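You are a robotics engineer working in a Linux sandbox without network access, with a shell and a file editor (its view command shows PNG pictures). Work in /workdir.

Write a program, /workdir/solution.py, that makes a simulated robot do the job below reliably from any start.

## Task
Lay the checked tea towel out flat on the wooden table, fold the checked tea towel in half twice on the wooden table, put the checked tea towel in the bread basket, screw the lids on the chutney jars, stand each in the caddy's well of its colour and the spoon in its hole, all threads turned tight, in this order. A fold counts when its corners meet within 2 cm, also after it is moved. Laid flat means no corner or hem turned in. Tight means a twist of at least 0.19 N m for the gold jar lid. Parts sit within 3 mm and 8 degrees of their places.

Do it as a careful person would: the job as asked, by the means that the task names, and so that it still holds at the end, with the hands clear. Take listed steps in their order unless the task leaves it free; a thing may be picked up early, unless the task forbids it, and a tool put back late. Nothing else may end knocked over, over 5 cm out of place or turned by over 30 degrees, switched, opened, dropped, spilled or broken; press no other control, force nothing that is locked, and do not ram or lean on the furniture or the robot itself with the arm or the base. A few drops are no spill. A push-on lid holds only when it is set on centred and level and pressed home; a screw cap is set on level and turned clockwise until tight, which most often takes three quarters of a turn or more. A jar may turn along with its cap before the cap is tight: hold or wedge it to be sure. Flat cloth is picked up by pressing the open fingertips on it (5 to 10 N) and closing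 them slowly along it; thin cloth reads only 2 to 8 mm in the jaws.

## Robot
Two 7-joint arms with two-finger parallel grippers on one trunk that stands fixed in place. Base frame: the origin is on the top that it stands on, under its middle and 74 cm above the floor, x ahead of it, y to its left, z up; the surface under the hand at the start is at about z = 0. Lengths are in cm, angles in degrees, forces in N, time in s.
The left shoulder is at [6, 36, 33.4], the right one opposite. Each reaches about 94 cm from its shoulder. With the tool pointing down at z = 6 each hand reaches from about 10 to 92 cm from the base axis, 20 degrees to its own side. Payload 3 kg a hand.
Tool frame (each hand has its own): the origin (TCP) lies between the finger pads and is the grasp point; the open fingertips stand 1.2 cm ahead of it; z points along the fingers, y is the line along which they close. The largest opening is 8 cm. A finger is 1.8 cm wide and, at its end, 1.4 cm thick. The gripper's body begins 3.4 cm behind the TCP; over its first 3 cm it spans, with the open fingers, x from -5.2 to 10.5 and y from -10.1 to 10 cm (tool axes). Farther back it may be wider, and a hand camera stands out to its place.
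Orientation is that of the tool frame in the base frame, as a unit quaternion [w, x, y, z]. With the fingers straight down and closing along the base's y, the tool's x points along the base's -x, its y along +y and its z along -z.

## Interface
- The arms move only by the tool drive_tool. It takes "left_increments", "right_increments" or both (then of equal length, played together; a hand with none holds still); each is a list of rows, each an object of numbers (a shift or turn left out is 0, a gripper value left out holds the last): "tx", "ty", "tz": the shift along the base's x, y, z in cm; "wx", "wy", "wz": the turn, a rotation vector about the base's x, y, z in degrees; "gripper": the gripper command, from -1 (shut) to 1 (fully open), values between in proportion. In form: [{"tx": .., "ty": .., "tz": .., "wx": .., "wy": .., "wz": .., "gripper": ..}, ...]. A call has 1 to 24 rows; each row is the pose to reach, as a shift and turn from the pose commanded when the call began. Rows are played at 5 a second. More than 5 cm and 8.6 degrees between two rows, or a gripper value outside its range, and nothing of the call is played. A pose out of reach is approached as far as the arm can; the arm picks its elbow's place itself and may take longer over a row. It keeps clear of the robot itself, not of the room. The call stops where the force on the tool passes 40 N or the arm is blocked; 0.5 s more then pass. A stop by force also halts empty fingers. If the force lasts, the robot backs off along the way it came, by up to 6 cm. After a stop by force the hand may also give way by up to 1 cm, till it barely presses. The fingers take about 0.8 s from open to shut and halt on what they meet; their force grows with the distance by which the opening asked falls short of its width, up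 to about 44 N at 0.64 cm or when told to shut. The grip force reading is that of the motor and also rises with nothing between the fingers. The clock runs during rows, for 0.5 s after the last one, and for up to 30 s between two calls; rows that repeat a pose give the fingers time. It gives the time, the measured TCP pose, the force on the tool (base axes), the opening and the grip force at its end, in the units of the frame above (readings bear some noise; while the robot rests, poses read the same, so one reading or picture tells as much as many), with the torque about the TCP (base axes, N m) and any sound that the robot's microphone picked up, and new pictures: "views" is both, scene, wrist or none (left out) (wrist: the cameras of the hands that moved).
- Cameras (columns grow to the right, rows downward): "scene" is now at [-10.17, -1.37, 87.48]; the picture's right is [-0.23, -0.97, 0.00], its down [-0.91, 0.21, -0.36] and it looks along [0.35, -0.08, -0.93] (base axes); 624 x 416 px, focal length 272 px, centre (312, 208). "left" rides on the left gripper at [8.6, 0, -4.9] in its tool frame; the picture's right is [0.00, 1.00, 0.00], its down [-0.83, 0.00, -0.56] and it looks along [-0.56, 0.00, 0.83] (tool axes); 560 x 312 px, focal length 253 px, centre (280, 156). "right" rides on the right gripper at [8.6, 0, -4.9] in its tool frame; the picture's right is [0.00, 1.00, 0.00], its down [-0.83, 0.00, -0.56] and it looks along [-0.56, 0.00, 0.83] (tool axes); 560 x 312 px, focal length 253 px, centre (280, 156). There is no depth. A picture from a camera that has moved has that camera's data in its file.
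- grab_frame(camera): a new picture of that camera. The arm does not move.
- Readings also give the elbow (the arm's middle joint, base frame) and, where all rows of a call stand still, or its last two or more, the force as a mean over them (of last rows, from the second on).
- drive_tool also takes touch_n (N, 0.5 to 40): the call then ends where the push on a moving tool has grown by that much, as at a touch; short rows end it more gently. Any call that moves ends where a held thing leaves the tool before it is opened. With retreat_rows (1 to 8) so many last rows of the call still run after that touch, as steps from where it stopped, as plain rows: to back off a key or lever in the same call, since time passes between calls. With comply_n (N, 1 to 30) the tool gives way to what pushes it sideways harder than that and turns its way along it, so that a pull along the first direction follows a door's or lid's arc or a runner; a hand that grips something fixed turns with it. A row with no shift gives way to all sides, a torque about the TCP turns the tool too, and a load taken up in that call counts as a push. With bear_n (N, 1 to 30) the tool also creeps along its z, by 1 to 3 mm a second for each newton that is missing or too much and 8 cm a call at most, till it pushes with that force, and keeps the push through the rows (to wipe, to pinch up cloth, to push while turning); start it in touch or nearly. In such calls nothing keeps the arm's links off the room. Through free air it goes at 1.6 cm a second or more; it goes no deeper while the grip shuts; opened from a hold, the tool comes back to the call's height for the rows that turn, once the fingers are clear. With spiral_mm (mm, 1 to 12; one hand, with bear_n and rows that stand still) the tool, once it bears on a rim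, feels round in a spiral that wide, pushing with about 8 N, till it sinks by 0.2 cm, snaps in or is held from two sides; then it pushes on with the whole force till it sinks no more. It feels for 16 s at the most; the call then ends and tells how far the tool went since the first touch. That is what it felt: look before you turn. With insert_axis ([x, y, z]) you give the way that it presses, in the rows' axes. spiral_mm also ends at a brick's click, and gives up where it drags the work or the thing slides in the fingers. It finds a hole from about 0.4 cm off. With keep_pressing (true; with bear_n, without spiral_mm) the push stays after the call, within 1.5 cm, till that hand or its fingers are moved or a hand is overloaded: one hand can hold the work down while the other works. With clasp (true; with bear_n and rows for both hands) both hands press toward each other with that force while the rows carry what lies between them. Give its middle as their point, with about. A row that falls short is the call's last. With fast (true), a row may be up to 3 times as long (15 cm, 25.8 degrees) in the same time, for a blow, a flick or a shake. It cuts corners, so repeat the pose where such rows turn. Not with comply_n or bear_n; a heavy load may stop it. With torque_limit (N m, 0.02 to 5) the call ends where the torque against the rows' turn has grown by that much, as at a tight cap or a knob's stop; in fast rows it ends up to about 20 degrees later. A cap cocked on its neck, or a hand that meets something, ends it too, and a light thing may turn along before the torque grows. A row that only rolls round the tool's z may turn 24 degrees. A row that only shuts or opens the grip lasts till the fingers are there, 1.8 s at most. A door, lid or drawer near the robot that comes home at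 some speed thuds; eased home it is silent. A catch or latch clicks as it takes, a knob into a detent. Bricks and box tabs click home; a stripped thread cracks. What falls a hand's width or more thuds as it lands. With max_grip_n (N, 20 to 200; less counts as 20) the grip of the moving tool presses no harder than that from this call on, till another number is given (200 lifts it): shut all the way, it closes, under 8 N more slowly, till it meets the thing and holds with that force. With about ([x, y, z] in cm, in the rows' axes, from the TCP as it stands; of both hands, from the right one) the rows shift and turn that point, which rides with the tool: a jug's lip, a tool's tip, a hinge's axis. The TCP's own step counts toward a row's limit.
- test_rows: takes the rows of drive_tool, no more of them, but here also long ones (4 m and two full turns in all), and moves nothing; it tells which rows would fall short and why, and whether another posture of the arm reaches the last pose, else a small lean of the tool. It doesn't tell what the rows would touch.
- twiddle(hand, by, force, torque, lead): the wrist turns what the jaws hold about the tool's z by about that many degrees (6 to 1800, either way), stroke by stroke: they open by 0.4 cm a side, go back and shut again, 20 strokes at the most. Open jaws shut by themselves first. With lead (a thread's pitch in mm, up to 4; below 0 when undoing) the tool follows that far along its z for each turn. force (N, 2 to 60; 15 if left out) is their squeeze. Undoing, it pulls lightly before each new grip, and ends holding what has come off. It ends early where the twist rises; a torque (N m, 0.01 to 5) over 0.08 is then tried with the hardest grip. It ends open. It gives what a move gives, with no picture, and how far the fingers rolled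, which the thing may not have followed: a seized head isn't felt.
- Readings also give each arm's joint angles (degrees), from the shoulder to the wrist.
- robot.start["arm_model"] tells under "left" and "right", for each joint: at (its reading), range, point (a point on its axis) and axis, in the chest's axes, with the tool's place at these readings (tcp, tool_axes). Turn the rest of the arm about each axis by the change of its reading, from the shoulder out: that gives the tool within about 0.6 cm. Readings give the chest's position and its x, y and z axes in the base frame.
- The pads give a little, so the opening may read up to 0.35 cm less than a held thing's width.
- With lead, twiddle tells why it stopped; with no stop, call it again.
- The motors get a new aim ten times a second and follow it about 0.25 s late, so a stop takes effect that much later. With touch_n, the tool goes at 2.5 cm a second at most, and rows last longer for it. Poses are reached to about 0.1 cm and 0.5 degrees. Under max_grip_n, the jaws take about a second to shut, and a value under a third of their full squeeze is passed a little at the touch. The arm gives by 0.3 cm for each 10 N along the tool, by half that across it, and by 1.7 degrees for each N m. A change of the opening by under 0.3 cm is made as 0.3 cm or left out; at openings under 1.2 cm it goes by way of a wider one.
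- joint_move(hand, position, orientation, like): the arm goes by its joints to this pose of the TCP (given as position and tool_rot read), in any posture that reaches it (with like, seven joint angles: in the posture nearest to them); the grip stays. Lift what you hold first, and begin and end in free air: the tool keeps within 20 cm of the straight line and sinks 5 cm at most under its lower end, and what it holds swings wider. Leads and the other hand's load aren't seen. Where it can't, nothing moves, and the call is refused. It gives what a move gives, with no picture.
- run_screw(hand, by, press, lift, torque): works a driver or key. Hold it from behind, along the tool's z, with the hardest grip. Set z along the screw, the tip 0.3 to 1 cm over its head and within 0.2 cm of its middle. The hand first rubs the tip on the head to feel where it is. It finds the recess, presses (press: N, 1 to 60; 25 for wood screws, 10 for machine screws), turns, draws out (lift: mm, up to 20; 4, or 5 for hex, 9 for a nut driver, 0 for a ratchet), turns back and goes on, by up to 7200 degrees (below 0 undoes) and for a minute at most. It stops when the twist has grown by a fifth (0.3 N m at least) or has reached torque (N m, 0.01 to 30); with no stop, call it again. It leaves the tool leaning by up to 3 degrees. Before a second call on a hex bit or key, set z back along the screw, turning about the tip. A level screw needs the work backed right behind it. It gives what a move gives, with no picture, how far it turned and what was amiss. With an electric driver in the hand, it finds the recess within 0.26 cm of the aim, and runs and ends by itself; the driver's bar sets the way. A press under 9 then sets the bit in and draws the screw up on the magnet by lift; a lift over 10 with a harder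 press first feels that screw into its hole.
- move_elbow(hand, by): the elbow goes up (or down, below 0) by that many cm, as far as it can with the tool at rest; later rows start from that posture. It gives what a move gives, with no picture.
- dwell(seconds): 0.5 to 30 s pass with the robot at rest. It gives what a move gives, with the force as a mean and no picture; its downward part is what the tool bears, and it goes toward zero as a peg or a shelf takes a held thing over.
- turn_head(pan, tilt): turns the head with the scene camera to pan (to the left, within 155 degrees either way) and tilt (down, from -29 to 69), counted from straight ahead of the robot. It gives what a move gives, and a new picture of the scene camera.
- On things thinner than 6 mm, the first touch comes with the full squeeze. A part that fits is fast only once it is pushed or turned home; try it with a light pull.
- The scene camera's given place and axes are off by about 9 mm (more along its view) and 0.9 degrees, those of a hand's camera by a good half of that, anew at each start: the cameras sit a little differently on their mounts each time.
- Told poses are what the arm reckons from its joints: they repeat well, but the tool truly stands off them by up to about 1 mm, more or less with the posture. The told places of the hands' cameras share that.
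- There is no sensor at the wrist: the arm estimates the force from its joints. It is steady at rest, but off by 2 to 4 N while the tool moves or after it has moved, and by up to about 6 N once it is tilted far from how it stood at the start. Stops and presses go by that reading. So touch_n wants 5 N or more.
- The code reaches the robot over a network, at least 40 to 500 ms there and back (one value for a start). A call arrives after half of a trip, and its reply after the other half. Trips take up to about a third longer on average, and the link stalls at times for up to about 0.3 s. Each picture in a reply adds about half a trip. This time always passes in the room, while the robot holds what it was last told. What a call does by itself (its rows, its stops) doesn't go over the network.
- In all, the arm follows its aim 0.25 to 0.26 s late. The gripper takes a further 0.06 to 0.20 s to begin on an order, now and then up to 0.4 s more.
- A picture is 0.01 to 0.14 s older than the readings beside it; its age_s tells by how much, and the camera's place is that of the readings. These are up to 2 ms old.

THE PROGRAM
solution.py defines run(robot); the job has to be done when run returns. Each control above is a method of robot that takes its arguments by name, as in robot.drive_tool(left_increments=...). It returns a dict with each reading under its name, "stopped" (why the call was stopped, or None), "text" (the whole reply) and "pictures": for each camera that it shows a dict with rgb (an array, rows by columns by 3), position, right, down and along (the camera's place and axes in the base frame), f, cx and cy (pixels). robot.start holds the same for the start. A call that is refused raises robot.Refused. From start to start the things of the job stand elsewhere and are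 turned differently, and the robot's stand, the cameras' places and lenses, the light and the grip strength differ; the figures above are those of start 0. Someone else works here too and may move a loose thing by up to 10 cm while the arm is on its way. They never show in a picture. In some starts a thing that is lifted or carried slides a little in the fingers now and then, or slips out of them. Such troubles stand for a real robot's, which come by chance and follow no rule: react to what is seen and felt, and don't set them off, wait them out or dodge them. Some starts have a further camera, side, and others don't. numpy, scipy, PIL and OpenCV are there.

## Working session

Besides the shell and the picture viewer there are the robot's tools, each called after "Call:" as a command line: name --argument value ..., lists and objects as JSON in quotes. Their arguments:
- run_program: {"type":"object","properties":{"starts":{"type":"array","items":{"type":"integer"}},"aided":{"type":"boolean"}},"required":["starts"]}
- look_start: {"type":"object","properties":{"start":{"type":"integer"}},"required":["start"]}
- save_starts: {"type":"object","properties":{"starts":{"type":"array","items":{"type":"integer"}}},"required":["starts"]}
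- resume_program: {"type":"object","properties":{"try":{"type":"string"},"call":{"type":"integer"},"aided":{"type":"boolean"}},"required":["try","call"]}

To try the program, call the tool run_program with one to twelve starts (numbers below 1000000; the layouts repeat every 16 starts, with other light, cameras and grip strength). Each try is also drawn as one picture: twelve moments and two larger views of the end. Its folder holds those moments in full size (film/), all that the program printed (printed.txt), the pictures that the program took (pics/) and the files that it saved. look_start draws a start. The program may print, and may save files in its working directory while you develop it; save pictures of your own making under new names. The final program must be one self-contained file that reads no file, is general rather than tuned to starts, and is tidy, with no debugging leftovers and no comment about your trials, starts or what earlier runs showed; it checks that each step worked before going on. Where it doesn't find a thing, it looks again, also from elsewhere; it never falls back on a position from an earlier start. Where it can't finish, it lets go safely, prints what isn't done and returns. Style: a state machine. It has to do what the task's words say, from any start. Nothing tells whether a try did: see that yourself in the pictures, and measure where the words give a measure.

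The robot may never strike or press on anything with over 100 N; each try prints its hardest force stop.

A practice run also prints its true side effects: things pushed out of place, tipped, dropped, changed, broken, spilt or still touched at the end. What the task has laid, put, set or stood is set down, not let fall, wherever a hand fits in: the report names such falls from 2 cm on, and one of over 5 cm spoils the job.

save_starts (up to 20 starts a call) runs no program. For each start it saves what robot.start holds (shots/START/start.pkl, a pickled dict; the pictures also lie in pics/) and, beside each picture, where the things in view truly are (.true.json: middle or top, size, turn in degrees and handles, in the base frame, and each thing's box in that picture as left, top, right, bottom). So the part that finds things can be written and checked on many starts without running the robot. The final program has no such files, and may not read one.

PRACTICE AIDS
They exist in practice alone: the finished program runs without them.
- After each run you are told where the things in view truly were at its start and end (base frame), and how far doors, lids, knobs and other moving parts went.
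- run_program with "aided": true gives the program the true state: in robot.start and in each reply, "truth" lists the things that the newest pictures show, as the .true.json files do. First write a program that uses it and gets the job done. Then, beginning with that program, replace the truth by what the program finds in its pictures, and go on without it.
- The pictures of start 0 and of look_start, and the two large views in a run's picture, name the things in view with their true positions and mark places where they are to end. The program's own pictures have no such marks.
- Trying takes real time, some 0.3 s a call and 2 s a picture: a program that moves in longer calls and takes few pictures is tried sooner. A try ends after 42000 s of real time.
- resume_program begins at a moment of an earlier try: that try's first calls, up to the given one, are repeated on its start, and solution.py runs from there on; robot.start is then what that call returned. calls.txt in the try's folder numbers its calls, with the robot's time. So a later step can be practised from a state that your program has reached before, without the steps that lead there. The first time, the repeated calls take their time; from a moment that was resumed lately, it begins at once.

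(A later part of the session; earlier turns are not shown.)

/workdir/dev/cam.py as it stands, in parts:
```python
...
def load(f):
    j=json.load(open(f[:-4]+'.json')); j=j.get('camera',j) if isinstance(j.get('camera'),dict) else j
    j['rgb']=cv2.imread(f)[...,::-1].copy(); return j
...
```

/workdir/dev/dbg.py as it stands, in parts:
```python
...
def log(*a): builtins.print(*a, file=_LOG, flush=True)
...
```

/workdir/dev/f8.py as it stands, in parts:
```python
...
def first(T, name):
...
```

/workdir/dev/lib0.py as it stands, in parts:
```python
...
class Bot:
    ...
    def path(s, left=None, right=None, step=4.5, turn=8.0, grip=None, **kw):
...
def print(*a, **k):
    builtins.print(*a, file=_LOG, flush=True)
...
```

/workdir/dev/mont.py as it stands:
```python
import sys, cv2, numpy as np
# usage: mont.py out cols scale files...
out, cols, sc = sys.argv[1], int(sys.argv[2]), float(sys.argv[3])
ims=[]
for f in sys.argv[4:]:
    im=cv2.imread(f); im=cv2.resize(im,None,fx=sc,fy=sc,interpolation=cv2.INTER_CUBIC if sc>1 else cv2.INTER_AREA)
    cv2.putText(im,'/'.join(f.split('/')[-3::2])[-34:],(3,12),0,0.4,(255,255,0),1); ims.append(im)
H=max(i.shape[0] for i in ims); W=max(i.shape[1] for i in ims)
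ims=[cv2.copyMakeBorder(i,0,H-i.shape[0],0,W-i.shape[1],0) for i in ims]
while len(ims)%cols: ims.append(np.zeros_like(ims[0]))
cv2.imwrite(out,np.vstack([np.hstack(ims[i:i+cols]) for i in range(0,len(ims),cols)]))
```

```bash
cd /workdir; cat src/d_towel.py; cat dev/full.py dev/e2.py dev/e1.py
```

```text
# ---------------------------------------------------------------- finding the towel

LENGTH, WIDTH, CHECK = 39.6, 31.5, 1.98
FINGER_ROW = 228  # a hand camera sees its own fingers below this row


class Corner:
    """A point of the towel's outline, the heading from it into the cloth, and how like a true corner it looks."""

    def __init__(self, xy, inward, likeness):
        self.xy, self.inward, self.likeness = xy, inward, likeness


class Rectangle:
    """A rectangle on the table; `ahead` is the direction of its sides that lies nearest to x."""

    def __init__(self, centre, yaw, depth, breadth):
        self.centre, self.yaw, self.depth, self.breadth = centre, yaw, depth, breadth
        self.ahead, self.left = toward(yaw), toward(yaw + 90)

    def point(self, ahead, left):
        return self.centre + np.multiply.outer(ahead, self.ahead) + np.multiply.outer(left, self.left)

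    def corners(self):
        return self.point(self.depth / 2 * vec(-1, -1, 1, 1), self.breadth / 2 * vec(-1, 1, 1, -1))


def checks(along, across):
    """The redness of the weave at these distances from the outer edges of a red check."""
    first, second = (np.clip(0.5 + 1.5 * np.sin(np.pi * d / CHECK), 0, 1) for d in (along, across))
    return 0.25 * (first + second) + 0.5 * first * second


def woodiness(red, yellow):
    """A measure of colour that is lower for both the white and the red of the cloth than for the wood next to it."""
    return yellow - 0.6 * np.maximum(red - yellow - 0.15, 0)


def correlation(a, b):
    a, b = (x - x.mean(axis=-1, keepdims=True) for x in (a, b))
    return (a * b).sum(axis=-1) / np.sqrt((a * a).sum(axis=-1) * (b * b).sum(axis=-1) + 1e-9)


class Towel:
    """The towel as one picture shows it, mapped onto the level z. Its red checks tell it from other things."""

    def __init__(self, view, near, reach=32.0, z=0.15, last_row=FINGER_ROW):
        grid = self.grid = Grid(near - reach, near + reach, 0.14)
        colours = view.sample(grid.xy, z)
        seen = np.isfinite(colours[..., 0]) & (view.project(with_height(grid.xy, z))[..., 1] < last_row)
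        red, yellow = (np.where(seen, tint, 0).astype(np.float32)
                       for tint in view.tint(cv2.GaussianBlur(np.nan_to_num(colours), (0, 0), 1.0)))
        self.redness = red
        spots = cv2.morphologyEx(((red > 0.12) & (red - yellow > 0.3)).astype(np.uint8), cv2.MORPH_OPEN, grid.disc(0.3))
        labels, count = ndimage.label(cv2.dilate(spots, grid.disc(2.2)))
        numbers = [ndimage.label(spots * (labels == label))[1] for label in range(1, count + 1)]
        self.found = max(numbers, default=0) >= 3
        if not self.found:
            return
        mask = self.cloth_around(spots * (labels == 1 + np.argmax(numbers)), red, yellow, seen)
        contour = max(cv2.findContours(mask, cv2.RETR_EXTERNAL, cv2.CHAIN_APPROX_NONE)[0], key=cv2.contourArea)
        self.mask = cv2.drawContours(np.zeros_like(mask), [contour], 0, 1, cv2.FILLED)
        self.soft_mask = cv2.GaussianBlur(self.mask.astype(np.float32), (0, 0), 1.0)
        self.outline = grid.low + grid.cell * contour[:, 0]
        self.centre = grid.xy[self.mask > 0].mean(axis=0)
        self.area = self.mask.sum() * grid.cell ** 2
        self.in_sight = cv2.erode(seen.astype(np.uint8), grid.disc(0.7), borderValue=0)
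        self.rim = self.outline[self.in_sight[contour[:, 0, 1], contour[:, 0, 0]] > 0]
        self.whole = len(self.rim) == len(self.outline)

    def cloth_around(self, spots, red, yellow, seen):
        """Tells cloth from the wood next to it, even where that shines."""
        grid = self.grid
        distance = ndimage.distance_transform_edt(spots == 0) * grid.cell
        core = cv2.morphologyEx(spots, cv2.MORPH_CLOSE, grid.disc(2.4)) > 0
        shade = woodiness(red, yellow)
        cloth = grid.mean_where(shade, core & (cv2.dilate(spots, grid.disc(0.3)) == 0), 2.0)
        shade = np.minimum(shade - cloth, 0.3)
        wood = grid.mean_over(cv2.dilate(grid.mean_over(shade * seen, 0.4), grid.disc(1.5)), 0.8)
        for _ in range(3):
            mask = seen & (((shade < wood / 2) & (distance < 3.4)) | (core & (shade < 0.09)))
            mask = cv2.morphologyEx(mask.astype(np.uint8), cv2.MORPH_OPEN, grid.disc(0.15))
            bare = seen & (ndimage.binary_fill_holes(cv2.dilate(mask, grid.disc(0.3))) == 0) & (shade > 0.02)
            wood = grid.mean_where(shade, bare, 0.6)
        filled = ndimage.binary_fill_holes(mask).astype(np.uint8)
        return filled & cv2.dilate(cv2.morphologyEx(filled, cv2.MORPH_OPEN, grid.disc(0.9)), grid.disc(0.45))

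    def corners(self, least=0.72):
        """The true corners that lie flat and free, the clearest first."""
        cover = self.grid.at(self.grid.mean_over(self.mask, 2.0), self.outline)
        peaks = (cover == ndimage.minimum_filter1d(cover, 31, mode="wrap")) & (cover > 0.15) & (cover < 0.4)
        peaks &= self.grid.at(self.in_sight, self.outline) > 0.9
        fitted = sorted((self.fit_corner(xy) for xy in self.outline[peaks]), key=lambda corner: -corner.likeness)
        return [corner for i, corner in enumerate(fitted)
                if corner.likeness > least and all(norm(corner.xy - other.xy) > 2 for other in fitted[:i])]

    def inward_at(self, xy, radius):
        close = (self.mask > 0) & (np.linalg.norm(self.grid.xy - xy, axis=2) < radius)
        return heading(self.grid.xy[close].mean(axis=0) - xy)

    def fit_corner(self, guess):
        """Fits two square edges to the outline here and compares the cloth between them with the weave."""
        steps = np.arange(0.3, 4.6, 0.3)
        rim = np.concatenate([np.c_[steps, 0 * steps + gap] for gap in (0.2, 0.45, -0.2, -0.45)])
        rim, side = np.r_[rim, rim[:, ::-1]], np.tile(np.sign(rim[:, 1]), 2)
        shifts, inward = np.arange(-0.75, 0.76, 0.15), self.inward_at(guess, 3.5)
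        places = guess + np.array(list(itertools.product(shifts, shifts)))
        best = (-1.0,)
        for angle in inward + np.arange(-12, 12.1, 2):
            edges = np.array([toward(angle - 45), toward(angle + 45)])
            fits = (2 * self.grid.at(self.soft_mask, places[:, None] + rim @ edges) - 1) @ side / len(side)
            best = max(best, (fits.max(), angle, places[fits.argmax()], edges), key=lambda trial: trial[0])
        fit, angle, xy, edges = best
        patch = np.array(list(itertools.product(steps, steps)))
        weaves = np.array([checks(*(patch + CHECK * vec(*phase)).T) for phase in itertools.product((0, 1), (0, 1))])
        return Corner(xy, angle, min(fit, correlation(weaves, self.grid.at(self.redness, xy + patch @ edges)).max()))

    def tip(self, direction):
        """The end of the towel in this direction: a true corner if one lies there, else its farthest point."""
        reach = self.outline @ direction
        corners = [corner for corner in self.corners(0.6) if corner.xy @ direction > reach.max() - 2.5]
        xy = self.outline[reach.argmax()]
        return corners[0] if corners else Corner(xy, self.inward_at(xy, 7.0), 0.0)

    def skew(self, corner):
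        """By how much a corner's edges are turned from the weave that shows in the towel's middle."""
        close = np.linalg.norm(self.grid.xy - self.centre, axis=2) < 6.0
        waves = np.exp(1j * np.pi / CHECK * self.grid.xy[close] @ np.array([toward(angle) for angle in range(180)]).T)
        strength = np.abs((self.redness[close] - self.redness[close].mean()) @ waves)
        return abs(nearest_turn(corner.inward - 45 - np.argmax(strength[:90] + strength[90:]), 0, 90))

    def uppermost(self, corners):
        """These corners, with those of the topmost layer first."""
        return sorted(corners, key=self.skew)

    def rectangle(self):
        """The rectangle along the outline's four sides, and how far the outline strays from it."""
        centre, _, angle = cv2.minAreaRect(self.outline.astype(np.float32))
        centre, yaw = np.array(centre), nearest_turn(angle, 0.0, 90.0)
        for _ in range(3):
            local = (self.outline - centre) @ np.array([toward(yaw), toward(yaw + 90)]).T
            sides = np.c_[local, -local]
            nearest = (sides - sides.max(axis=0)).argmax(axis=1)
            offsets = np.array([np.median(sides[nearest == i, i]) for i in range(4)])
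            across, gaps = (sides[np.arange(len(sides)), (nearest + k) % 4] for k in (1, 0))
            gaps = gaps - offsets[nearest]
            centre = centre + (offsets[:2] - offsets[2:]) / 2 @ np.array([toward(yaw), toward(yaw + 90)])
            yaw -= math.degrees(np.clip(gaps, -0.5, 0.5) @ across / (across @ across))
        box = Rectangle(centre, yaw, *(offsets[:2] + offsets[2:] + self.grid.cell))
        missing = max(np.linalg.norm(self.outline - corner, axis=1).min() for corner in box.corners())
        return box, max(np.abs(gaps).max(), missing - 0.3)

    def evenness(self, box):
        """How well the worst patch of the rectangle shows one regular weave that runs along its sides."""
        steps = np.arange(-2.8, 2.9, 0.4)
        patch = np.array(list(itertools.product(steps, steps)))
        phases = np.arange(0, 2 * CHECK, CHECK / 6)
        weaves = np.array([checks(*(patch + phase).T) for phase in itertools.product(phases, phases)])
        spans = [np.linspace(3.4 - size / 2, size / 2 - 3.4, round(size / 3.5)) for size in (box.depth, box.breadth)]
        return min(correlation(weaves, self.grid.at(self.redness, box.point(*(patch + middle).T))).max()
                   for middle in itertools.product(*spans))


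def fit_end(outline, end, way, breadth):
    """Fits the end of a strip about this broad to points of its outline; returns its middle and the way toward it."""
    expected = breadth
    for _ in range(12):
        along, across = ((outline - end) @ np.array([way, left_of(way)]).T).T
        beside, side = np.abs(across) - breadth / 2, np.sign(across)
        front = along > beside
        gaps = np.where(front, along, beside)
        used = (along > -9) & (np.abs(gaps) < 4) & (np.hypot(along, beside) > 2)
        if min((used & front).sum(), (used & ~front).sum()) < 15:
            raise Setback("the edge to fold onto is not to be seen")
        slopes = np.c_[front, ~front * side, ~front / 2, np.where(front, -across, side * along)]
        weights = used / np.sqrt(np.maximum(np.abs(gaps), 0.15))
        ahead, left, wider, turn = np.linalg.lstsq(np.r_[slopes * weights[:, None], [(0, 0, 2, 0)]],
                                                   np.r_[gaps * weights, 2 * (expected - breadth)], rcond=None)[0]
        end, way, breadth = end + ahead * way + left * left_of(way), toward(heading(way) + math.degrees(turn)), breadth + wider
    return end, way
_run, _wt = run, work_through
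def hook(cls, name, after=None):
    f = getattr(cls, name)
    def g(self, *a, **k):
        if name == 'survey' and time.time() - _T0 > LIMIT[0] * 60 and self.stage == CRUMPLED or time.time() - _T0 > LIMIT[1] * 60: raise SystemExit
        if name == 'take_spoon' and not LIMIT[2]: raise SystemExit
        log(name, getattr(self, 'colour', ''), self.worker.reading['time_s'], 'call', NCALL[0])
        try: r = f(self, *a, **k)
        except Setback as e: log('SETBACK', e); raise
        if after: after(self)
        return r
    g.__name__ = name; setattr(cls, name, g)
def after(cls, name, fn):
    f = getattr(cls, name)
    def g(self, *a, **k):
        r = f(self, *a, **k); fn(self, r, *a); return r
    g.__name__ = name; setattr(cls, name, g)
def hooks():
    instrument(None, None)
    for n in 'survey hang_from_corner stretch_diagonal spread_from_edge spread_from_side lay_flat smooth bring_back fold_once fold_again recover fetch'.split():
        if hasattr(TowelWork, n): hook(TowelWork, n)
    hook(TowelWork, 'put_in_basket'); hook(TowelWork, 'check_basket', lambda T: log('   BASKET', T.basket.centre, T.basket.yaw, tw(), spreadc()))
    for n in 'take_spoon cap_jar screw_lid reseat_lid stand_jar stand_spoon check_result recover'.split(): hook(JarWork, n)
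    after(Worker, 'scoop', lambda w, r, pins, *a: (log('   scoop', *['%s %s w%.2f' % (h[0], pins[h][:2], w.width(h)) for h in pins]), [w.view(h) for h in pins if VIEWS and len(pins) == 1]))
    _wo, _pg = TowelWork.wipe_open, Worker.play_grips
    def wo(T, fold, flap, layers):
        w = T.worker
        def pg(w, *a):
            r = _pg(w, *a)
            if 'out of reach' in w.reading['text']: log('   SHORT', w.reading['text'].split('\n')[-1][:150])
            if TRUTH and VIEWS: [w.view(h) for h in HANDS]; rel(fold, 'step')
            return r
        if TRUTH: w.call('grab_frame', camera='scene'); rel(fold, 'low flap %.2f' % flap)
        Worker.play_grips = pg
        try: _wo(T, fold, flap, layers)
        finally: Worker.play_grips = _pg
        if TRUTH: w.call('grab_frame', camera='scene'); rel(fold, 'wiped')
        LAST[:] = [fold]
    TowelWork.wipe_open = wo
    after(TowelWork, 'press_corner', lambda T, r, f, s: (T.worker.call('grab_frame', camera='scene'), rel(f, 'pressed')) if TRUTH else 0)
    after(TowelWork, 'left_lying', lambda T, r, h, f: log('   left_lying', h, r) if r else 0)
    after(TowelWork, 'far_edge', lambda T, r, g, *a: log('   far_edge', g, r[0] - g, '%.1f' % heading(r[1])))
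    after(Worker, 'press_down', lambda w, r, t, o: log('   press', *['%s F%.1f dz%.2f r%.2f' % (h[0], w.force(h)[2], w.pose(h)[2] - t[h][2], w.pose(h)[5] - t[h][5]) for h in t]))
    _g = Worker.grip
    def grip(self, h, o, **k):
        _g(self, h, o, **k)
        if o == 0: log('   grip', h, self.width(h))
    Worker.grip = grip
    _fb = find_basket
    def fb(view, near, reach):
        r = _fb(view, near, reach); t = [x for x in true('basket') if 'centre' in x]
        log('   basket', r and (r.centre, r.yaw), t and (t[0]['centre'][:2], t[0]['yaw'] + 90)); return r
    globals()['find_basket'] = fb
def rel(fold, tag):
    t = true('towel')
    if not t: return
    c = np.array(t[0]['own_corners']); E = np.array([fold.way, left_of(fold.way)]).T; q = (c[:, :2] - fold.origin) @ E
    log('  ', tag, *['%d:(%.1f,%.1f|%.1f)' % (i, *q[i], c[i, 2]) for i in range(4)], spreadc() if abs(fold.way[1]) > .7 else '')
LAST = []
VIEWS = False
LIMIT = (25, 60, True)
def work_through(work, state, *a):
    if isinstance(work, TowelWork):
        w = work.worker; log('MOUNTS', [l.mount.tolist() for l in w.lenses.values()]); log('WOOD', [l.wood.tolist() for l in w.lenses.values()]); log('POSTS', np.array(w.posts).tolist())
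    return _wt(work, state, *a)
def run(robot):
    hooks()
    import traceback, sys; sys.stdout = _LOG
    try: _run(robot)
    except SystemExit: pass
    except Exception: log(traceback.format_exc()); builtins.print('CRASH', file=sys.__stdout__)
    finally:
        log('end call', NCALL[0], round(time.time() - _T0)); pickle.dump(TRUTH.get('all'), open('truth.pkl', 'wb'))
_pb = TowelWork.put_in_basket
def put_in_basket(T):
    T.insets = itertools.cycle([(2.9, 4.5)[layout() % 2]]); _pg = Worker.play_grips
    def pg(w, *a):
        w.view('right'); r = _pg(w, *a); w.view('right'); log('   closed', w.width('right'), w.force('right')); return r
    Worker.play_grips = pg
    try: return _pb(T)
    finally: Worker.play_grips = _pg
TowelWork.put_in_basket = put_in_basket
_re = Worker.raise_elbows
def re_(w, *hands):
    for h in hands:
        a = w.reading[h + '_joint angles']; _re(w, h); b = w.reading[h + '_joint angles']
        if abs(a[2]) > 12 or abs(b[2]) > 12: log('    elbow', h[0], [round(x) for x in a[:5]], '->', [round(x) for x in b[:5]])
Worker.raise_elbows = re_
_wb = TowelWork.way_into_basket
def wb(T):
    r = _wb(T); log('   lean', r[-1][4]); return r
TowelWork.way_into_basket = wb
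_fd = Worker.feel_down
def fd(w, h, z, **k):
    r = _fd(w, h, z, **k)
    if h == 'right' and w.pose(h)[1] < 10: log('    well', w.pose(h), 'aim %.2f' % z, w.force(h), [t['centre'] for t in true('chutney jar')])
    return r
Worker.feel_down = fd
_sp = TowelWork.spread_from_edge
def spread_from_edge(T):
    global RYAW
    RYAW = (45, 0, -35)[layout() % 3]; log('RYAW', RYAW); _c = Worker.carry
    def carry(w, *a, **k):
        _c(w, *a, **k); see(w, 'carried')
    Worker.carry = carry
    try: _sp(T)
    finally: Worker.carry = _c
    T.find_towel(); raise SystemExit
TowelWork.spread_from_edge = spread_from_edge
```

```bash
cd /workdir; cat dev/v6.py dev/v4.py dev/seq.py; cat dev/clib.py dev/dbg.py dev/flib.py; ls runs | tail -12; ls runs/135_start22 runs/135_start22/pics | head -60
```

```text
# usage: v6.py cols run[:a-b,c]... : maps of towel pictures using logged mounts
exec(open('/workdir/dev/v4.py').read().split("if __name__")[0])
import sys,warnings; warnings.simplefilter('ignore')
def loglens(d):
    L={h:Lens() for h in HANDS}
    for line in open('runs/%s/log.txt'%d):
        k,_,v=line.partition(' ')
        if k=='MOUNTS':
            for l,m in zip(L.values(),eval(v)): l.mount=np.array(m)
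        if k=='WOOD':
            for l,m in zip(L.values(),eval(v)): l.wood=np.array(m)
    return L
if __name__=='__main__':
  ims=[];lab=[]
  for d in sys.argv[2:]:
    d,*sel=d.split(':'); P=pics('runs/'+d); L=loglens(d)
    for n,p,t in P:
        k=int(n.split('_')[0])
        if 'scene' in n or (sel and not any(int(a.split('-')[0])<=k<=int(a.split('-')[-1]) for a in sel[0].split(','))) or (not sel and k<56): continue
        if not sel and p['position'][2]<25: continue
        v=View(p,L[n.split('_')[1]]); c=v.ground(vec(280,115),0); tw=tt(t or [],'towel')
        lo,hi=((34,0),(80,52)) if c[1]>0 else (c-(23,26),c+(23,26))
        T=Towel(v,(vec(*lo)+hi)/2); ims.append(draw(v,T,lo,hi,.17,tw[0]['own_corners'] if tw else None,.5)); lab.append(d[:3]+'/'+d[9:]+' '+n)
  grid(ims,int(sys.argv[1]),'/tmp/m.png',lab)
exec(open("/workdir/dev/v3.py").read().split("if __"+"name__")[0])
import json,time
def load(f):
    j=json.load(open(f[:-4]+'.json')); j['rgb']=cv2.imread(f)[...,::-1].copy(); return j
def draw(v,T,lo=(34,-2),hi=(80,52),cell=.15,truth=None,least=0):
    g=Grid(lo,hi,cell); im=np.nan_to_num(v.sample(g.xy,.15)); im=np.ascontiguousarray(np.clip(im*150/np.percentile(im,90),0,255).astype(np.uint8))
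    px=lambda p:tuple(np.rint((np.array(p[:2])-g.low)/cell).astype(int).tolist())
    if T.found:
        for p in T.outline: cv2.circle(im,px(p),0,(0,255,255))
        for c in T.corners(least):
            cv2.line(im,px(c.xy),px(c.xy+3*toward(c.inward)),(0,255,0),1); cv2.putText(im,'%.2f'%c.likeness,px(c.xy+vec(-2,-.5)),0,.38,(255,255,255))
    for k,c in enumerate(truth if truth is not None else []):
        cv2.circle(im,px(c),2,(0,0,255),-1); cv2.putText(im,str(k),px(np.array(c[:2])+vec(.5,2)),0,.38,(80,80,255))
    return im
if __name__=='__main__':
    F=sorted(glob.glob('runs/014_start*/pics/0[2-9]*right.png'))[:7]+['runs/014_start1/pics/052_left.png','runs/014_start9/pics/037_left.png','runs/033_start9/pics/072_left.png','runs/021_start9/pics/075_left.png',sorted(glob.glob('runs/029_start9/pics/*left.png'))[-1]]
    ims=[];lab=[]
    for f in F:
        v=View(load(f),Lens()); t=time.time(); T=Towel(v,vec(57,26),last_row=250); s=''
        if T.found:
            b,st=T.rectangle(); s='%.1fx%.1f y%.1f s%.2f e%.2f'%(b.depth,b.breadth,b.yaw,st,T.evenness(b)); T.corners()
        print(f,s,round(time.time()-t,2)); ims.append(draw(v,T)); lab.append(s)
    grid(ims,4,'/tmp/m.png',lab)
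import sys,re,glob
ab=dict(survey='',hang_from_corner='H',stretch_diagonal='D',spread_from_edge='E',lay_flat='L',smooth='S',bring_back='B',fold_once='F1',fold_again='F2',put_in_basket='P',recover='r',fetch='T',check_basket='C')
for d in sorted(glob.glob('/workdir/runs/%s_start*'%sys.argv[1])):
    out=[];last=None
    for l in open(d+'/log.txt'):
        w=l.split()
        if not w: continue
        if w[0] in ab and 'call' in l:
            if ab[w[0]]: out.append('%s%s%s'%('' if last is None else '(%s) '%last, ab[w[0]], '@'+w[-1] if ab[w[0]] in('L','F1','F2','P','E') else ''));last=None
        elif w[0]=='open': last=w[1][1:] if w[1][0]=='0' else w[1]
        elif w[0]=='SETBACK': out.append('!'+' '.join(w[1:])[-22:].replace(' ','_')+' ')
        elif w[0]=='STOP': out.append('!STOP ')
    print(d.split('_')[-1], ''.join(out), last)
MOUNTS = {}
def tw():
    t = true('towel'); return '' if not t else 'open %.2f top %.1f ' % (t[0]['lies_open'], t[0]['top_z']) + str(t[0]['own_corners']).replace(' ', '')
def instrument(w, T):
    _look = TowelWork.look
    def look(self, hand, xy, *a, **k):
        r = _look(self, hand, xy, *a, **k); s = ''
        if r.found:
            b, st = r.rectangle(); s = '%s %.1fx%.1f y%.1f s%.2f e%.2f' % (b.centre, b.depth, b.breadth, b.yaw, st, r.evenness(b) if min(b.depth, b.breadth) > 8 else 0) + ' ' + ' '.join('(%.1f,%.1f|%.2f)' % (*c.xy, c.likeness) for c in r.corners(.6))
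        log('   look', hand[0], r.found and r.whole, s, '\n        ', tw(), spreadc() if self.stage > 2 else ''); return r
    TowelWork.look = look
    _p = Worker.pinch
    def pinch(self, g, *a, **k):
        try: return _p(self, g, *a, **k)
        finally: log('   pinch', *['%s %s w%.2f' % (h[0], g[h][[0, 1, 3]], self.width(h)) for h in g])
    Worker.pinch = pinch
    _t = TowelWork.tauten
    def taut(self, l):
        r = _t(self, l); log('   taut %.1f' % r, self.worker.force('left')); return r
    TowelWork.tauten = taut
def machine(w, T, state, limit=14, stop=()):
    n = 0
    while state and n < limit and state.__name__ not in stop:
        n += 1; log(state.__name__, w.reading['time_s'], 'call', NCALL[0])
        try: state = state()
        except Setback as e:
            log('SETBACK', e)
            try: T.recover()
            except Setback as e: log('SETBACK in recover', e)
            state = T.survey
    log('end', w.reading['time_s'], 'call', NCALL[0], round(time.time() - _T0))
    pickle.dump(TRUTH.get('all'), open('truth.pkl', 'wb'))
def restore(robot):
    """dev/resume.txt: one line per resume, 'rundir stage laid state stop1,stop2'"""
    spec = open('/workdir/dev/resume.txt').read().split('\n')[variant()].split(); log(spec)
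    w = Worker(robot); w.reading = dict(w.reading); w.reading['pictures'] = pickle.load(open('/workdir/shots/0/start.pkl', 'rb'))['pictures']
    J = JarWork(w); T = TowelWork(w); instrument(w, T)
    for line in open('/workdir/runs/%s/log.txt' % spec[0]):
        k, _, v = line.partition(' ')
        if k in ('MOUNTS', 'WOOD', 'POSTS'): log(line.strip()); v = eval(v)
        if k == 'MOUNTS':
            for l, m in zip(w.lenses.values(), v): l.mount = np.array(m)
        if k == 'WOOD':
            for l, m in zip(w.lenses.values(), v): l.wood = np.array(m)
        if k == 'POSTS': w.posts = [tuple(p) for p in v]
    T.place = CLEAR_AREA; T.stage = int(spec[1]); T.laid = bool(int(spec[2])); NCALL[0] = int(spec[3])
    if 'left_position' not in w.reading: w.call('dwell', seconds=0.5)
    return w, J, T, spec[4:]
def see(w, tag):
    w.call('grab_frame', camera='scene'); log('  ', tag, tw())
def watch(w):
    _c, _g = Worker.carry, Worker.grip
    def carry(self, *a, **k):
        _c(self, *a, **k); see(self, 'carried')
    def grip(self, h, o, **k):
        if o == 0: self.view(h)
        _g(self, h, o, **k); log('   grip', h, o, self.width(h))
    Worker.carry, Worker.grip = carry, grip


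# ---- dev only
import builtins, time, json, pickle
_LOG = open('log.txt', 'a')
def log(*a): builtins.print(*a, file=_LOG, flush=True)
np.set_printoptions(precision=2, suppress=True, linewidth=200)
TRUTH = {}
_T0 = time.time()
_call = Arms.call
def _traced(self, name, **kw):
    out = _call(self, name, **kw)
    if out.get('truth'): TRUTH['now'] = out['truth']; TRUTH.setdefault('all', []).append((out.get('time_s'), out['truth']))
    if out.get('stopped') and 'as was asked' not in out['stopped']: log('  STOP', out['time_s'], out['stopped'][:140])
    return out
Arms.call = _traced
def true(name):
    return [t for t in TRUTH.get('now', []) if name in t['name']]
def st(a, h, tag):
    L = a.reading; log(tag, 't', L['time_s'], a.pose(h), 'F', L[h + '_ft_force'], 'Tz', L[h + '_torque'][2], 'w', L[h + '_width'], 'g', L[h + '_gripper_force'], 'j', [round(x) for x in L[h + '_joint angles']])
def variant():
    f = '/workdir/dev/variant.txt'; k = int(open(f).read()); open(f, 'w').write(str(k + 1)); log('variant', k); return k
NCALL = [0]
def _count(robot_call):
    def f(self, *a, **k):
        NCALL[0] += 1; return robot_call(self, *a, **k)
    return f
Arms.call = _count(Arms.call); Arms.reaches = _count(Arms.reaches)
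CADDIES = [[22.1, 2.3], [23.9, 1.7], [20.5, 4.9], [20.5, 2.7], [23.6, 2.9], [19.7, 2.0], [20.6, 4.2], [18.1, 4.0], [23.3, 1.8], [20.8, 2.0], [24.1, 3.7], [23.4, 5.2], [22.7, 3.1], [21.2, 2.3], [21.1, 2.8], [20.0, 4.3]]
def layout():
    c = next(t['centre'][:2] for _, T in TRUTH['all'] for t in T if 'caddy' in t['name'])
    return int(np.linalg.norm(np.array(CADDIES) - c, axis=1).argmin())
_reaches = Arms.reaches; NFAIL = {}
def reaches(self, hand, path):
    t = self.robot.test_rows; box = []
    class R:
        def test_rows(_, **k): box.append(t(**k)); return box[0]
    rb, self.robot = self.robot, R()
    try: r = _reaches(self, hand, path)
    finally: self.robot = rb
    key = self.reading['time_s']; NFAIL[key] = NFAIL.get(key, 0) + (not r)
    if not r and NFAIL[key] < 3: log('    noreach', hand[0], self.pose(hand).round(), '->', np.atleast_2d(path)[-1].round(), [round(x) for x in self.reading[hand + '_joint angles']], box[0][hand + ' hand would fall short'][:130])
    return r
Arms.reaches = reaches
def spreadc():
    t = true('towel')
    if not t: return ''
    c = np.array(t[0]['own_corners']); return 'SPREAD %.2f' % np.linalg.norm(c[:, None] - c, axis=2).max()
def see(w, tag):
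    w.call('grab_frame', camera='scene'); log('  ', tag, tw(), spreadc())
def go(T, n, state='survey'): _wt(T, getattr(T, state), T.survey, n)
134_start20
134_start21
135_start22
135_start23
135_start24
135_start25
135_start26
135_start27
135_start28
135_start29
135_start30
135_start33
runs/135_start22:
calls.txt
film
film.png
log.txt
pics
printed.txt
solution.py
truth.pkl

runs/135_start22/pics:
000_left.json
000_left.png
000_right.json
000_right.png
000_scene.json
000_scene.png
005_right.json
005_right.png
008_right.json
008_right.png
012_right.json
012_right.png
015_right.json
015_right.png
018_right.json
018_right.png
022_right.json
022_right.png
025_right.json
025_right.png
032_left.json
032_left.png
036_left.json
036_left.png
039_left.json
039_left.png
042_left.json
042_left.png
046_left.json
046_left.png
049_left.json
049_left.png
052_left.json
052_left.png
059_left.json
059_left.png
079_left.json
079_left.png
083_left.json
083_left.png
098_right.json
098_right.png
101_right.json
101_right.png
120_left.json
120_left.png
123_left.json
123_left.png
148_left.json
```

```bash
cd /workdir; cat > dev/first.py <<'EOF'
# usage: first.py NNN [cycle] [before|after]: left look pictures before/after spread_from_edge
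import sys,glob,re,os,subprocess
run=sys.argv[1]; cyc=int(sys.argv[2]) if len(sys.argv)>2 else 0; which=sys.argv[3] if len(sys.argv)>3 else 'after'
state=sys.argv[4] if len(sys.argv)>4 else 'spread_from_edge'
import json
args=[]
for d in sorted(glob.glob('/workdir/runs/%s_start*'%run)):
    L=[l.split() for l in open(d+'/log.txt') if ' call ' in l and not l.startswith(' ')]
    idx=[i for i,w in enumerate(L) if w[0]==state]
    if len(idx)<=cyc: continue
    i=idx[cyc]
    if which=='after':
        i=next((j for j in range(i+1,len(L)) if L[j][0]=='survey'),None)
        if i is None: continue
    t0=float(L[i][1])
    for f in sorted(glob.glob(d+'/pics/*_left.json')):
        j=json.load(open(f))
        if j.get('time_s',0)>t0 and j['position'][2]>30: args.append('%s:%d'%(os.path.basename(d),int(os.path.basename(f).split('_')[0]))); break
print(args)
subprocess.run(['python3','/workdir/dev/v6.py','5']+args)
EOF
cat runs/135_start22/pics/098_right.json | head -c 600; echo; cat dev/data.py; head -5 runs/135_start22/calls.txt
```

```text
{"position": [45.76, 14.16, 31.98], "right": [-0.7784, 0.6277, 0.0069], "down": [0.6065, 0.7492, 0.2663], "along": [0.1619, 0.2114, -0.9639], "f": 253.4, "cx": 280.0, "cy": 156.0, "age_s": 0.046}
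import json,pickle,glob,os,re,numpy as np,cv2
def pics(d):
    """[(name, picture dict, truth list)]"""
    times={int(l.split()[0]):float(l.split()[1]) for l in open(d+'/calls.txt') if l[0].isdigit()}
    T=pickle.load(open(d+'/truth.pkl','rb')) if os.path.exists(d+'/truth.pkl') else None
    out=[]
    for f in sorted(glob.glob(d+'/pics/*.png')):
        n=os.path.basename(f)[:-4]; k=int(n.split('_')[0])
        if k==0: continue
        j=json.load(open(f[:-4]+'.json')); j['rgb']=cv2.imread(f)[...,::-1].copy()
        out.append([n,j,None,k])
    if T:
        G=[t[1] for t in T if t[0] is None]
        if len(G)==len(out)-1 and len(out)>10: G.insert(10,G[9])
        for o,g in zip(out,G): o[2]=g
    return [o[:3] for o in out]
def grid(ims,cols,out,labels=None):
    h=max(i.shape[0] for i in ims); w=max(i.shape[1] for i in ims); R=(len(ims)+cols-1)//cols
    M=np.zeros((R*h,cols*w,3),np.uint8)
    for k,i in enumerate(ims):
        if i.ndim==2: i=np.dstack([i]*3)
        i=np.ascontiguousarray(np.clip(i,0,255).astype(np.uint8)[...,::-1])
        if labels: cv2.putText(i,str(labels[k]),(2,11),0,.4,(255,255,0))
        M[k//cols*h:k//cols*h+i.shape[0],k%cols*w:k%cols*w+i.shape[1]]=i
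    cv2.imwrite(out,M)
1 4.2 s drive_tool
2 4.3 s test_rows
3 8.2 s drive_tool
4 8.3 s grab_frame
5 8.5 s test_rows
```

```bash
cd /workdir; python3 - <<'EOF'
import re
s=open('dev/first.py').read()
s=s.replace("""    t0=float(L[i][1])""","""    c0=int(L[i][-1])""").replace("j.get('time_s',0)>t0","int(os.path.basename(f).split('_')[0])>c0")
open('dev/first.py','w').write(s)
EOF
python3 dev/first.py 135 0 after
```

```text
['135_start22:120', '135_start23:117', '135_start24:115', '135_start25:146', '135_start26:112', '135_start27:123', '135_start28:117', '135_start29:116', '135_start30:121', '135_start33:114']
```

View /tmp/m.png

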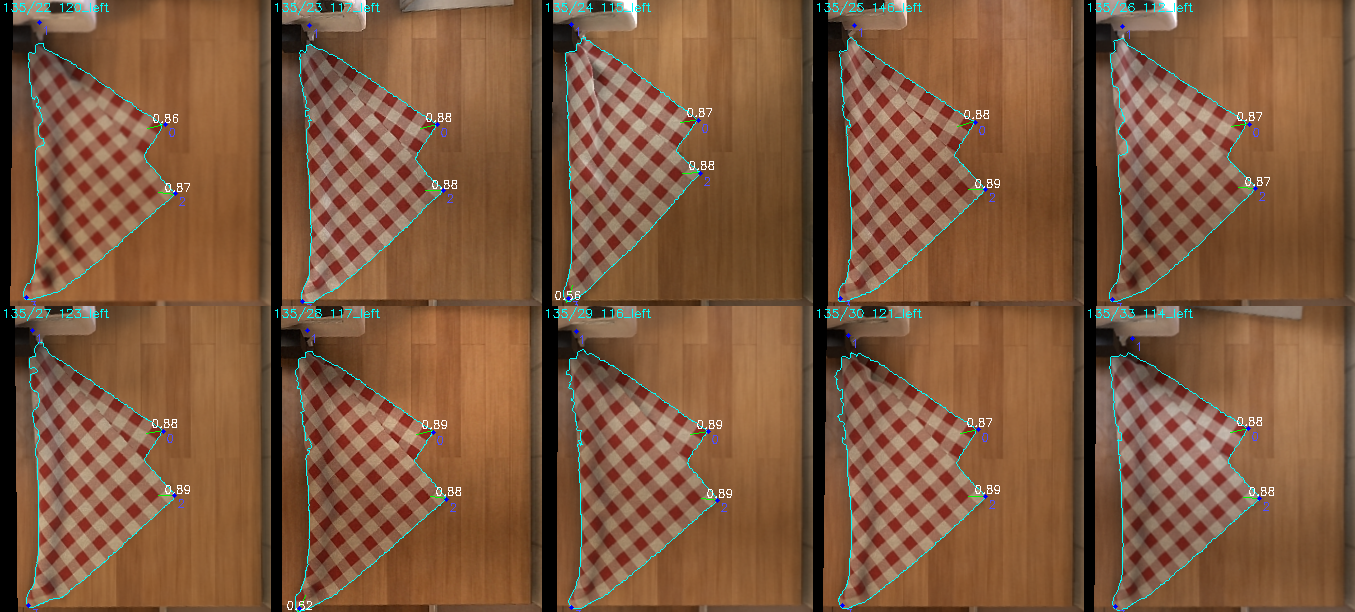

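```bash
cd /workdir; sed -n 88,150p runs/135_start22/calls.txt | tr '\n' ';'; echo; grep -n "call" runs/135_start22/log.txt | head; ls runs/135_start22/pics/*left.png | sed 's/.*\///' | tr '\n' ' '
```

```text
88 92.9 s grab_frame;89 94.3 s drive_tool;90 97.1 s drive_tool;91 101.2 s drive_tool;92 102.2 s drive_tool;93 105.0 s drive_tool;94 110.4 s drive_tool;95 112.8 s drive_tool;96 116.0 s drive_tool;97 121.4 s drive_tool;98 122.5 s drive_tool;99 124.3 s drive_tool;100 124.3 s test_rows;101 128.1 s drive_tool;102 128.3 s grab_frame;103 128.8 s test_rows;104 131.6 s drive_tool;105 131.6 s grab_frame;106 133.2 s drive_tool;107 136.0 s drive_tool;108 139.7 s drive_tool;109 140.7 s drive_tool;110 142.1 s drive_tool;111 145.5 s drive_tool;112 147.7 s drive_tool;113 150.6 s drive_tool;114 153.2 s dwell;115 156.1 s drive_tool;116 159.5 s drive_tool;117 160.6 s drive_tool;118 161.7 s drive_tool;119 161.8 s test_rows;120 167.2 s drive_tool;121 169.9 s drive_tool;122 171.6 s move_elbow;123 171.7 s test_rows;124 174.0 s drive_tool;125 174.1 s grab_frame;126 175.3 s test_rows;127 180.2 s drive_tool;128 180.3 s grab_frame;129 181.7 s drive_tool;130 184.5 s drive_tool;131 188.0 s drive_tool;132 188.9 s drive_tool;133 194.3 s drive_tool;134 198.5 s drive_tool;135 204.6 s drive_tool;136 206.2 s drive_tool;137 206.2 s test_rows;138 210.6 s drive_tool;139 210.7 s grab_frame;140 210.9 s test_rows;141 213.1 s drive_tool;142 213.2 s grab_frame;143 214.4 s drive_tool;144 217.2 s drive_tool;145 220.9 s drive_tool;146 221.9 s drive_tool;147 224.7 s drive_tool;148 230.0 s drive_tool;149 232.4 s drive_tool;150 235.8 s drive_tool;
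5:survey  54.4 call 52
10:hang_from_corner  59.0 call 71
13:stretch_diagonal  85.1 call 82
19:spread_from_edge  124.3 call 99
25:survey  161.7 call 118
29:hang_from_corner  174.0 call 125
32:stretch_diagonal  206.2 call 136
38:spread_from_edge  243.4 call 153
41:survey  249.9 call 158
45:hang_from_corner  256.6 call 164
000_left.png 032_left.png 036_left.png 039_left.png 042_left.png 046_left.png 049_left.png 052_left.png 059_left.png 079_left.png 083_left.png 120_left.png 123_left.png 148_left.png 151_left.png 185_left.png 194_left.png 198_left.png 206_left.png 237_left.png 241_left.png 264_left.png 267_left.png 291_left.png 295_left.png 326_left.png 329_left.png 351_left.png 355_left.png 385_left.png 
```

```bash
cd /workdir; cat > dev/first.py <<'EOF'
# usage: first.py NNN [cycle] [before|after] [state]: high left pictures before/after a state
import sys,glob,re,os,subprocess,json
def picmap(d):
    C=[int(l.split()[0]) for l in open(d+'/calls.txt') if 'grab_frame' in l]
    F=[f for f in sorted(glob.glob(d+'/pics/*.json')) if not os.path.basename(f).startswith('000')]
    return list(zip(C,F))
if __name__=='__main__':
    run=sys.argv[1]; cyc=int(sys.argv[2]) if len(sys.argv)>2 else 0; which=sys.argv[3] if len(sys.argv)>3 else 'after'
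    state=sys.argv[4] if len(sys.argv)>4 else 'spread_from_edge'
    args=[]
    for d in sorted(glob.glob('/workdir/runs/%s_start*'%run)):
        L=[l.split() for l in open(d+'/log.txt') if ' call ' in l and not l.startswith(' ')]
        idx=[i for i,w in enumerate(L) if w[0]==state]
        if len(idx)<=cyc: continue
        i=idx[cyc]
        if which=='after':
            i=next((j for j in range(i+1,len(L)) if L[j][0]=='survey'),None)
            if i is None: continue
        c0=int(L[i][-1])
        for c,f in picmap(d):
            if c>c0 and 'left' in f and json.load(open(f))['position'][2]>30: args.append('%s:%d'%(os.path.basename(d),int(os.path.basename(f).split('_')[0]))); break
    print(args)
    subprocess.run(['python3','/workdir/dev/v6.py','5' if len(args)<11 else '6']+args)
EOF
python3 dev/first.py 135 0 after
```

```text
['135_start22:148', '135_start23:149', '135_start24:125', '135_start25:178', '135_start26:141', '135_start27:151', '135_start28:149', '135_start29:149', '135_start30:149', '135_start33:133']
```

View /tmp/m.png

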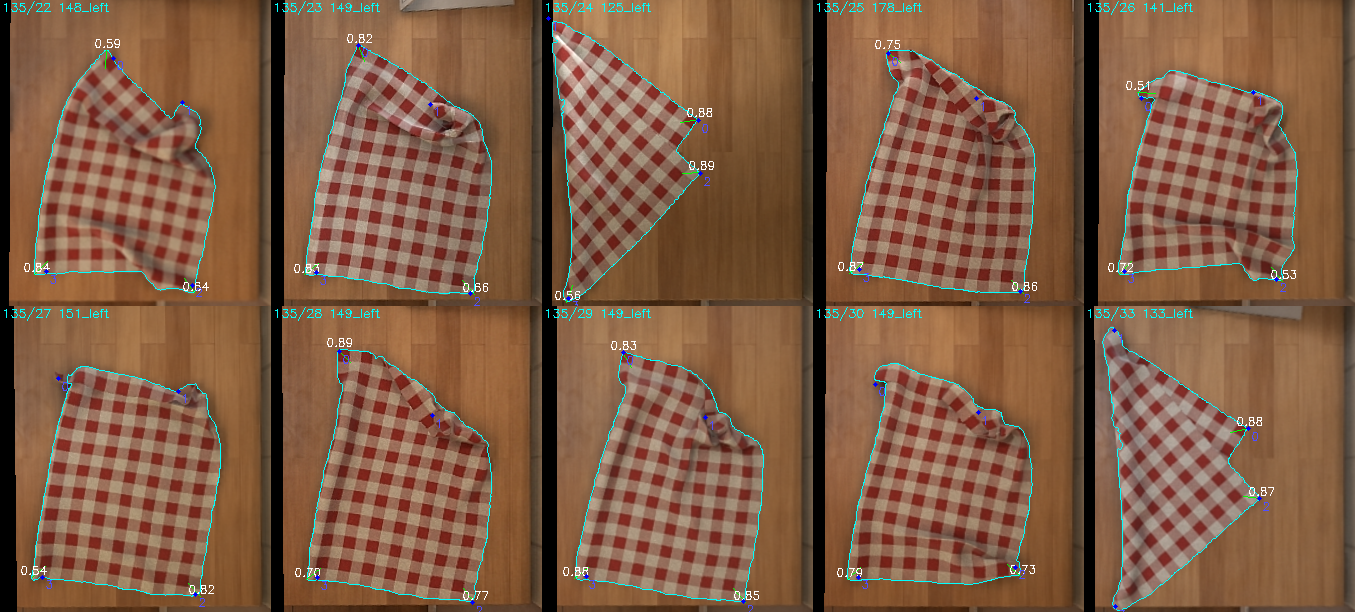

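```bash
cd /workdir
python3 - <<'EOF'
import pickle
T=pickle.load(open('runs/135_start29/truth.pkl','rb'))
for t,L in T[::-1]:
    x=[a for a in L if 'towel' in a['name']]
    if x: print(str(x[0])[:900]); break
EOF
ls runs/135_start33/pics/1[0-3]*.png | tr '\n' ' '; python3 dev/v6.py 3 135_start33:117 135_start23:180-190 135_start22:98,101; python3 dev/mont.py /tmp/n.png 2 1 runs/135_start33/pics/117_left.png runs/135_start33/pics/000_scene.png runs/135_start33/pics/133_left.png
```

```text
{'name': 'checked tea towel', 'centre': [19.6, -58.1, 1.3], 'corners': [[9.8, -53.9, 1.6], [11.2, -66.2, 1.6], [29.9, -63.7, 0.6], [26.5, -48.6, 1.7]], 'top_z': 5.1, 'own_corners': [[30.4, -62.7, 1.2], [28.3, -63.0, 2.4], [29.9, -63.7, 0.6], [30.1, -63.4, 1.2]], 'lies_open': 0.23}
runs/135_start33/pics/114_left.png runs/135_start33/pics/118_left.png runs/135_start33/pics/133_left.png runs/135_start33/pics/138_left.png [ WARN:0@0.008] global loadsave.cpp:275 findDecoder imread_('runs/135_start33/pics/117_left.png'): can't open/read file: check file path/integrity
Traceback (most recent call last):
  File "/workdir/dev/mont.py", line 6, in <module>
    im=cv2.imread(f); im=cv2.resize(im,None,fx=sc,fy=sc,interpolation=cv2.INTER_CUBIC if sc>1 else cv2.INTER_AREA)
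                         ~~~~~~~~~~^^^^^^^^^^^^^^^^^^^^^^^^^^^^^^^^^^^^^^^^^^^^^^^^^^^^^^^^^^^^^^^^^^^^^^^^^^^^^^^
cv2.error: OpenCV(4.12.0) /io/opencv/modules/imgproc/src/resize.cpp:4208: error: (-215:Assertion failed) !ssize.empty() in function 'resize'
```

View /tmp/m.png

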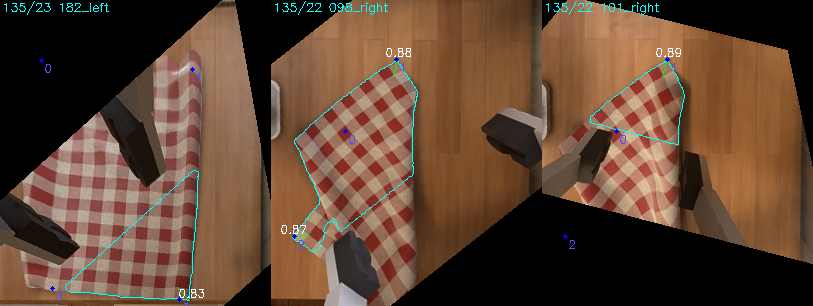

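View /tmp/n.png

```text
The path /tmp/n.png does not exist. Please provide a valid path.
```

```bash
cd /workdir; ls runs/135_start23/pics/1[5-9]*.png | tr '\n' ' '; sed -n 20,36p runs/135_start23/log.txt | cut -c1-200; python3 dev/v6.py 3 135_start33:118 135_start23:170-180; python3 dev/mont.py /tmp/n.png 2 1 runs/135_start33/pics/118_left.png runs/135_start33/pics/000_scene.png runs/135_start33/pics/133_left.png /tmp/m.png
```

```text
runs/135_start23/pics/156_left.png runs/135_start23/pics/157_right.png runs/135_start23/pics/178_left.png runs/135_start23/pics/182_left.png runs/135_start23/pics/195_right.png runs/135_start23/pics/198_right.png    look l True [49.85 28.79] 19.5x37.5 y-1.5 s8.13 e0.11 (63.2,32.4|0.88) (62.3,21.1|0.88) 
         open 0.52 top 3.0 [[62.2,21.1,0.1],[40.4,4.3,2.3],[63.2,32.3,0.1],[39.3,51.1,0.1]] 
   press l F7.8 dz-0.02 r0.04
   pinch l [ 61.31  31.95 -42.55] w0.25
   taut 32.1 [ 0.4 -1.1  0.6]
survey  197.7 call 110
    noreach r [64. 20. 12. 50. 15. -0.] -> [ 38. -52.  30.  30.   0.   0.] [17, 64, 42, 68, -47, 48, 14] row 3 (row 3: the arm would meet the other arm; short by 0.0 cm and 11.0 degrees; another postu
    noreach r [64. 20. 12. 50. 15. -0.] -> [ 38. -52.  30.  30.   0.   0.] [17, 64, 42, 68, -47, 48, 14] row 2, 3, 4 (row 2: the arm would meet the other arm; short by 0.4 cm and 0.0 degrees; another 
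    elbow l [54, 48, -62, 120, 72] -> [23, 28, -28, 124, 33]
    elbow r [17, 64, 42, 68, -47] -> [29, 57, 22, 70, -23]
    elbow r [-7, -34, -18, 155, -12] -> [-7, -34, -18, 155, -12]
   look l True [56.86 30.31] 28.8x36.8 y9.6 s7.41 e0.20 (39.7,46.6|0.84) (48.8,7.6|0.83) (68.4,50.0|0.68) 
         open 0.77 top 4.4 [[48.8,7.6,0.1],[61.1,17.6,0.5],[67.9,49.8,0.1],[41.7,46.2,0.1]] 
lay_flat  215.4 call 121
   press l F6.6 dz-0.01 r0.41 r F7.3 dz-0.01 r-0.35
   pinch l [ 41.71  43.98 -85.95] w0.28 r [ 49.41  10.2  116.1 ] w0.25
survey  271.8 call 140
```

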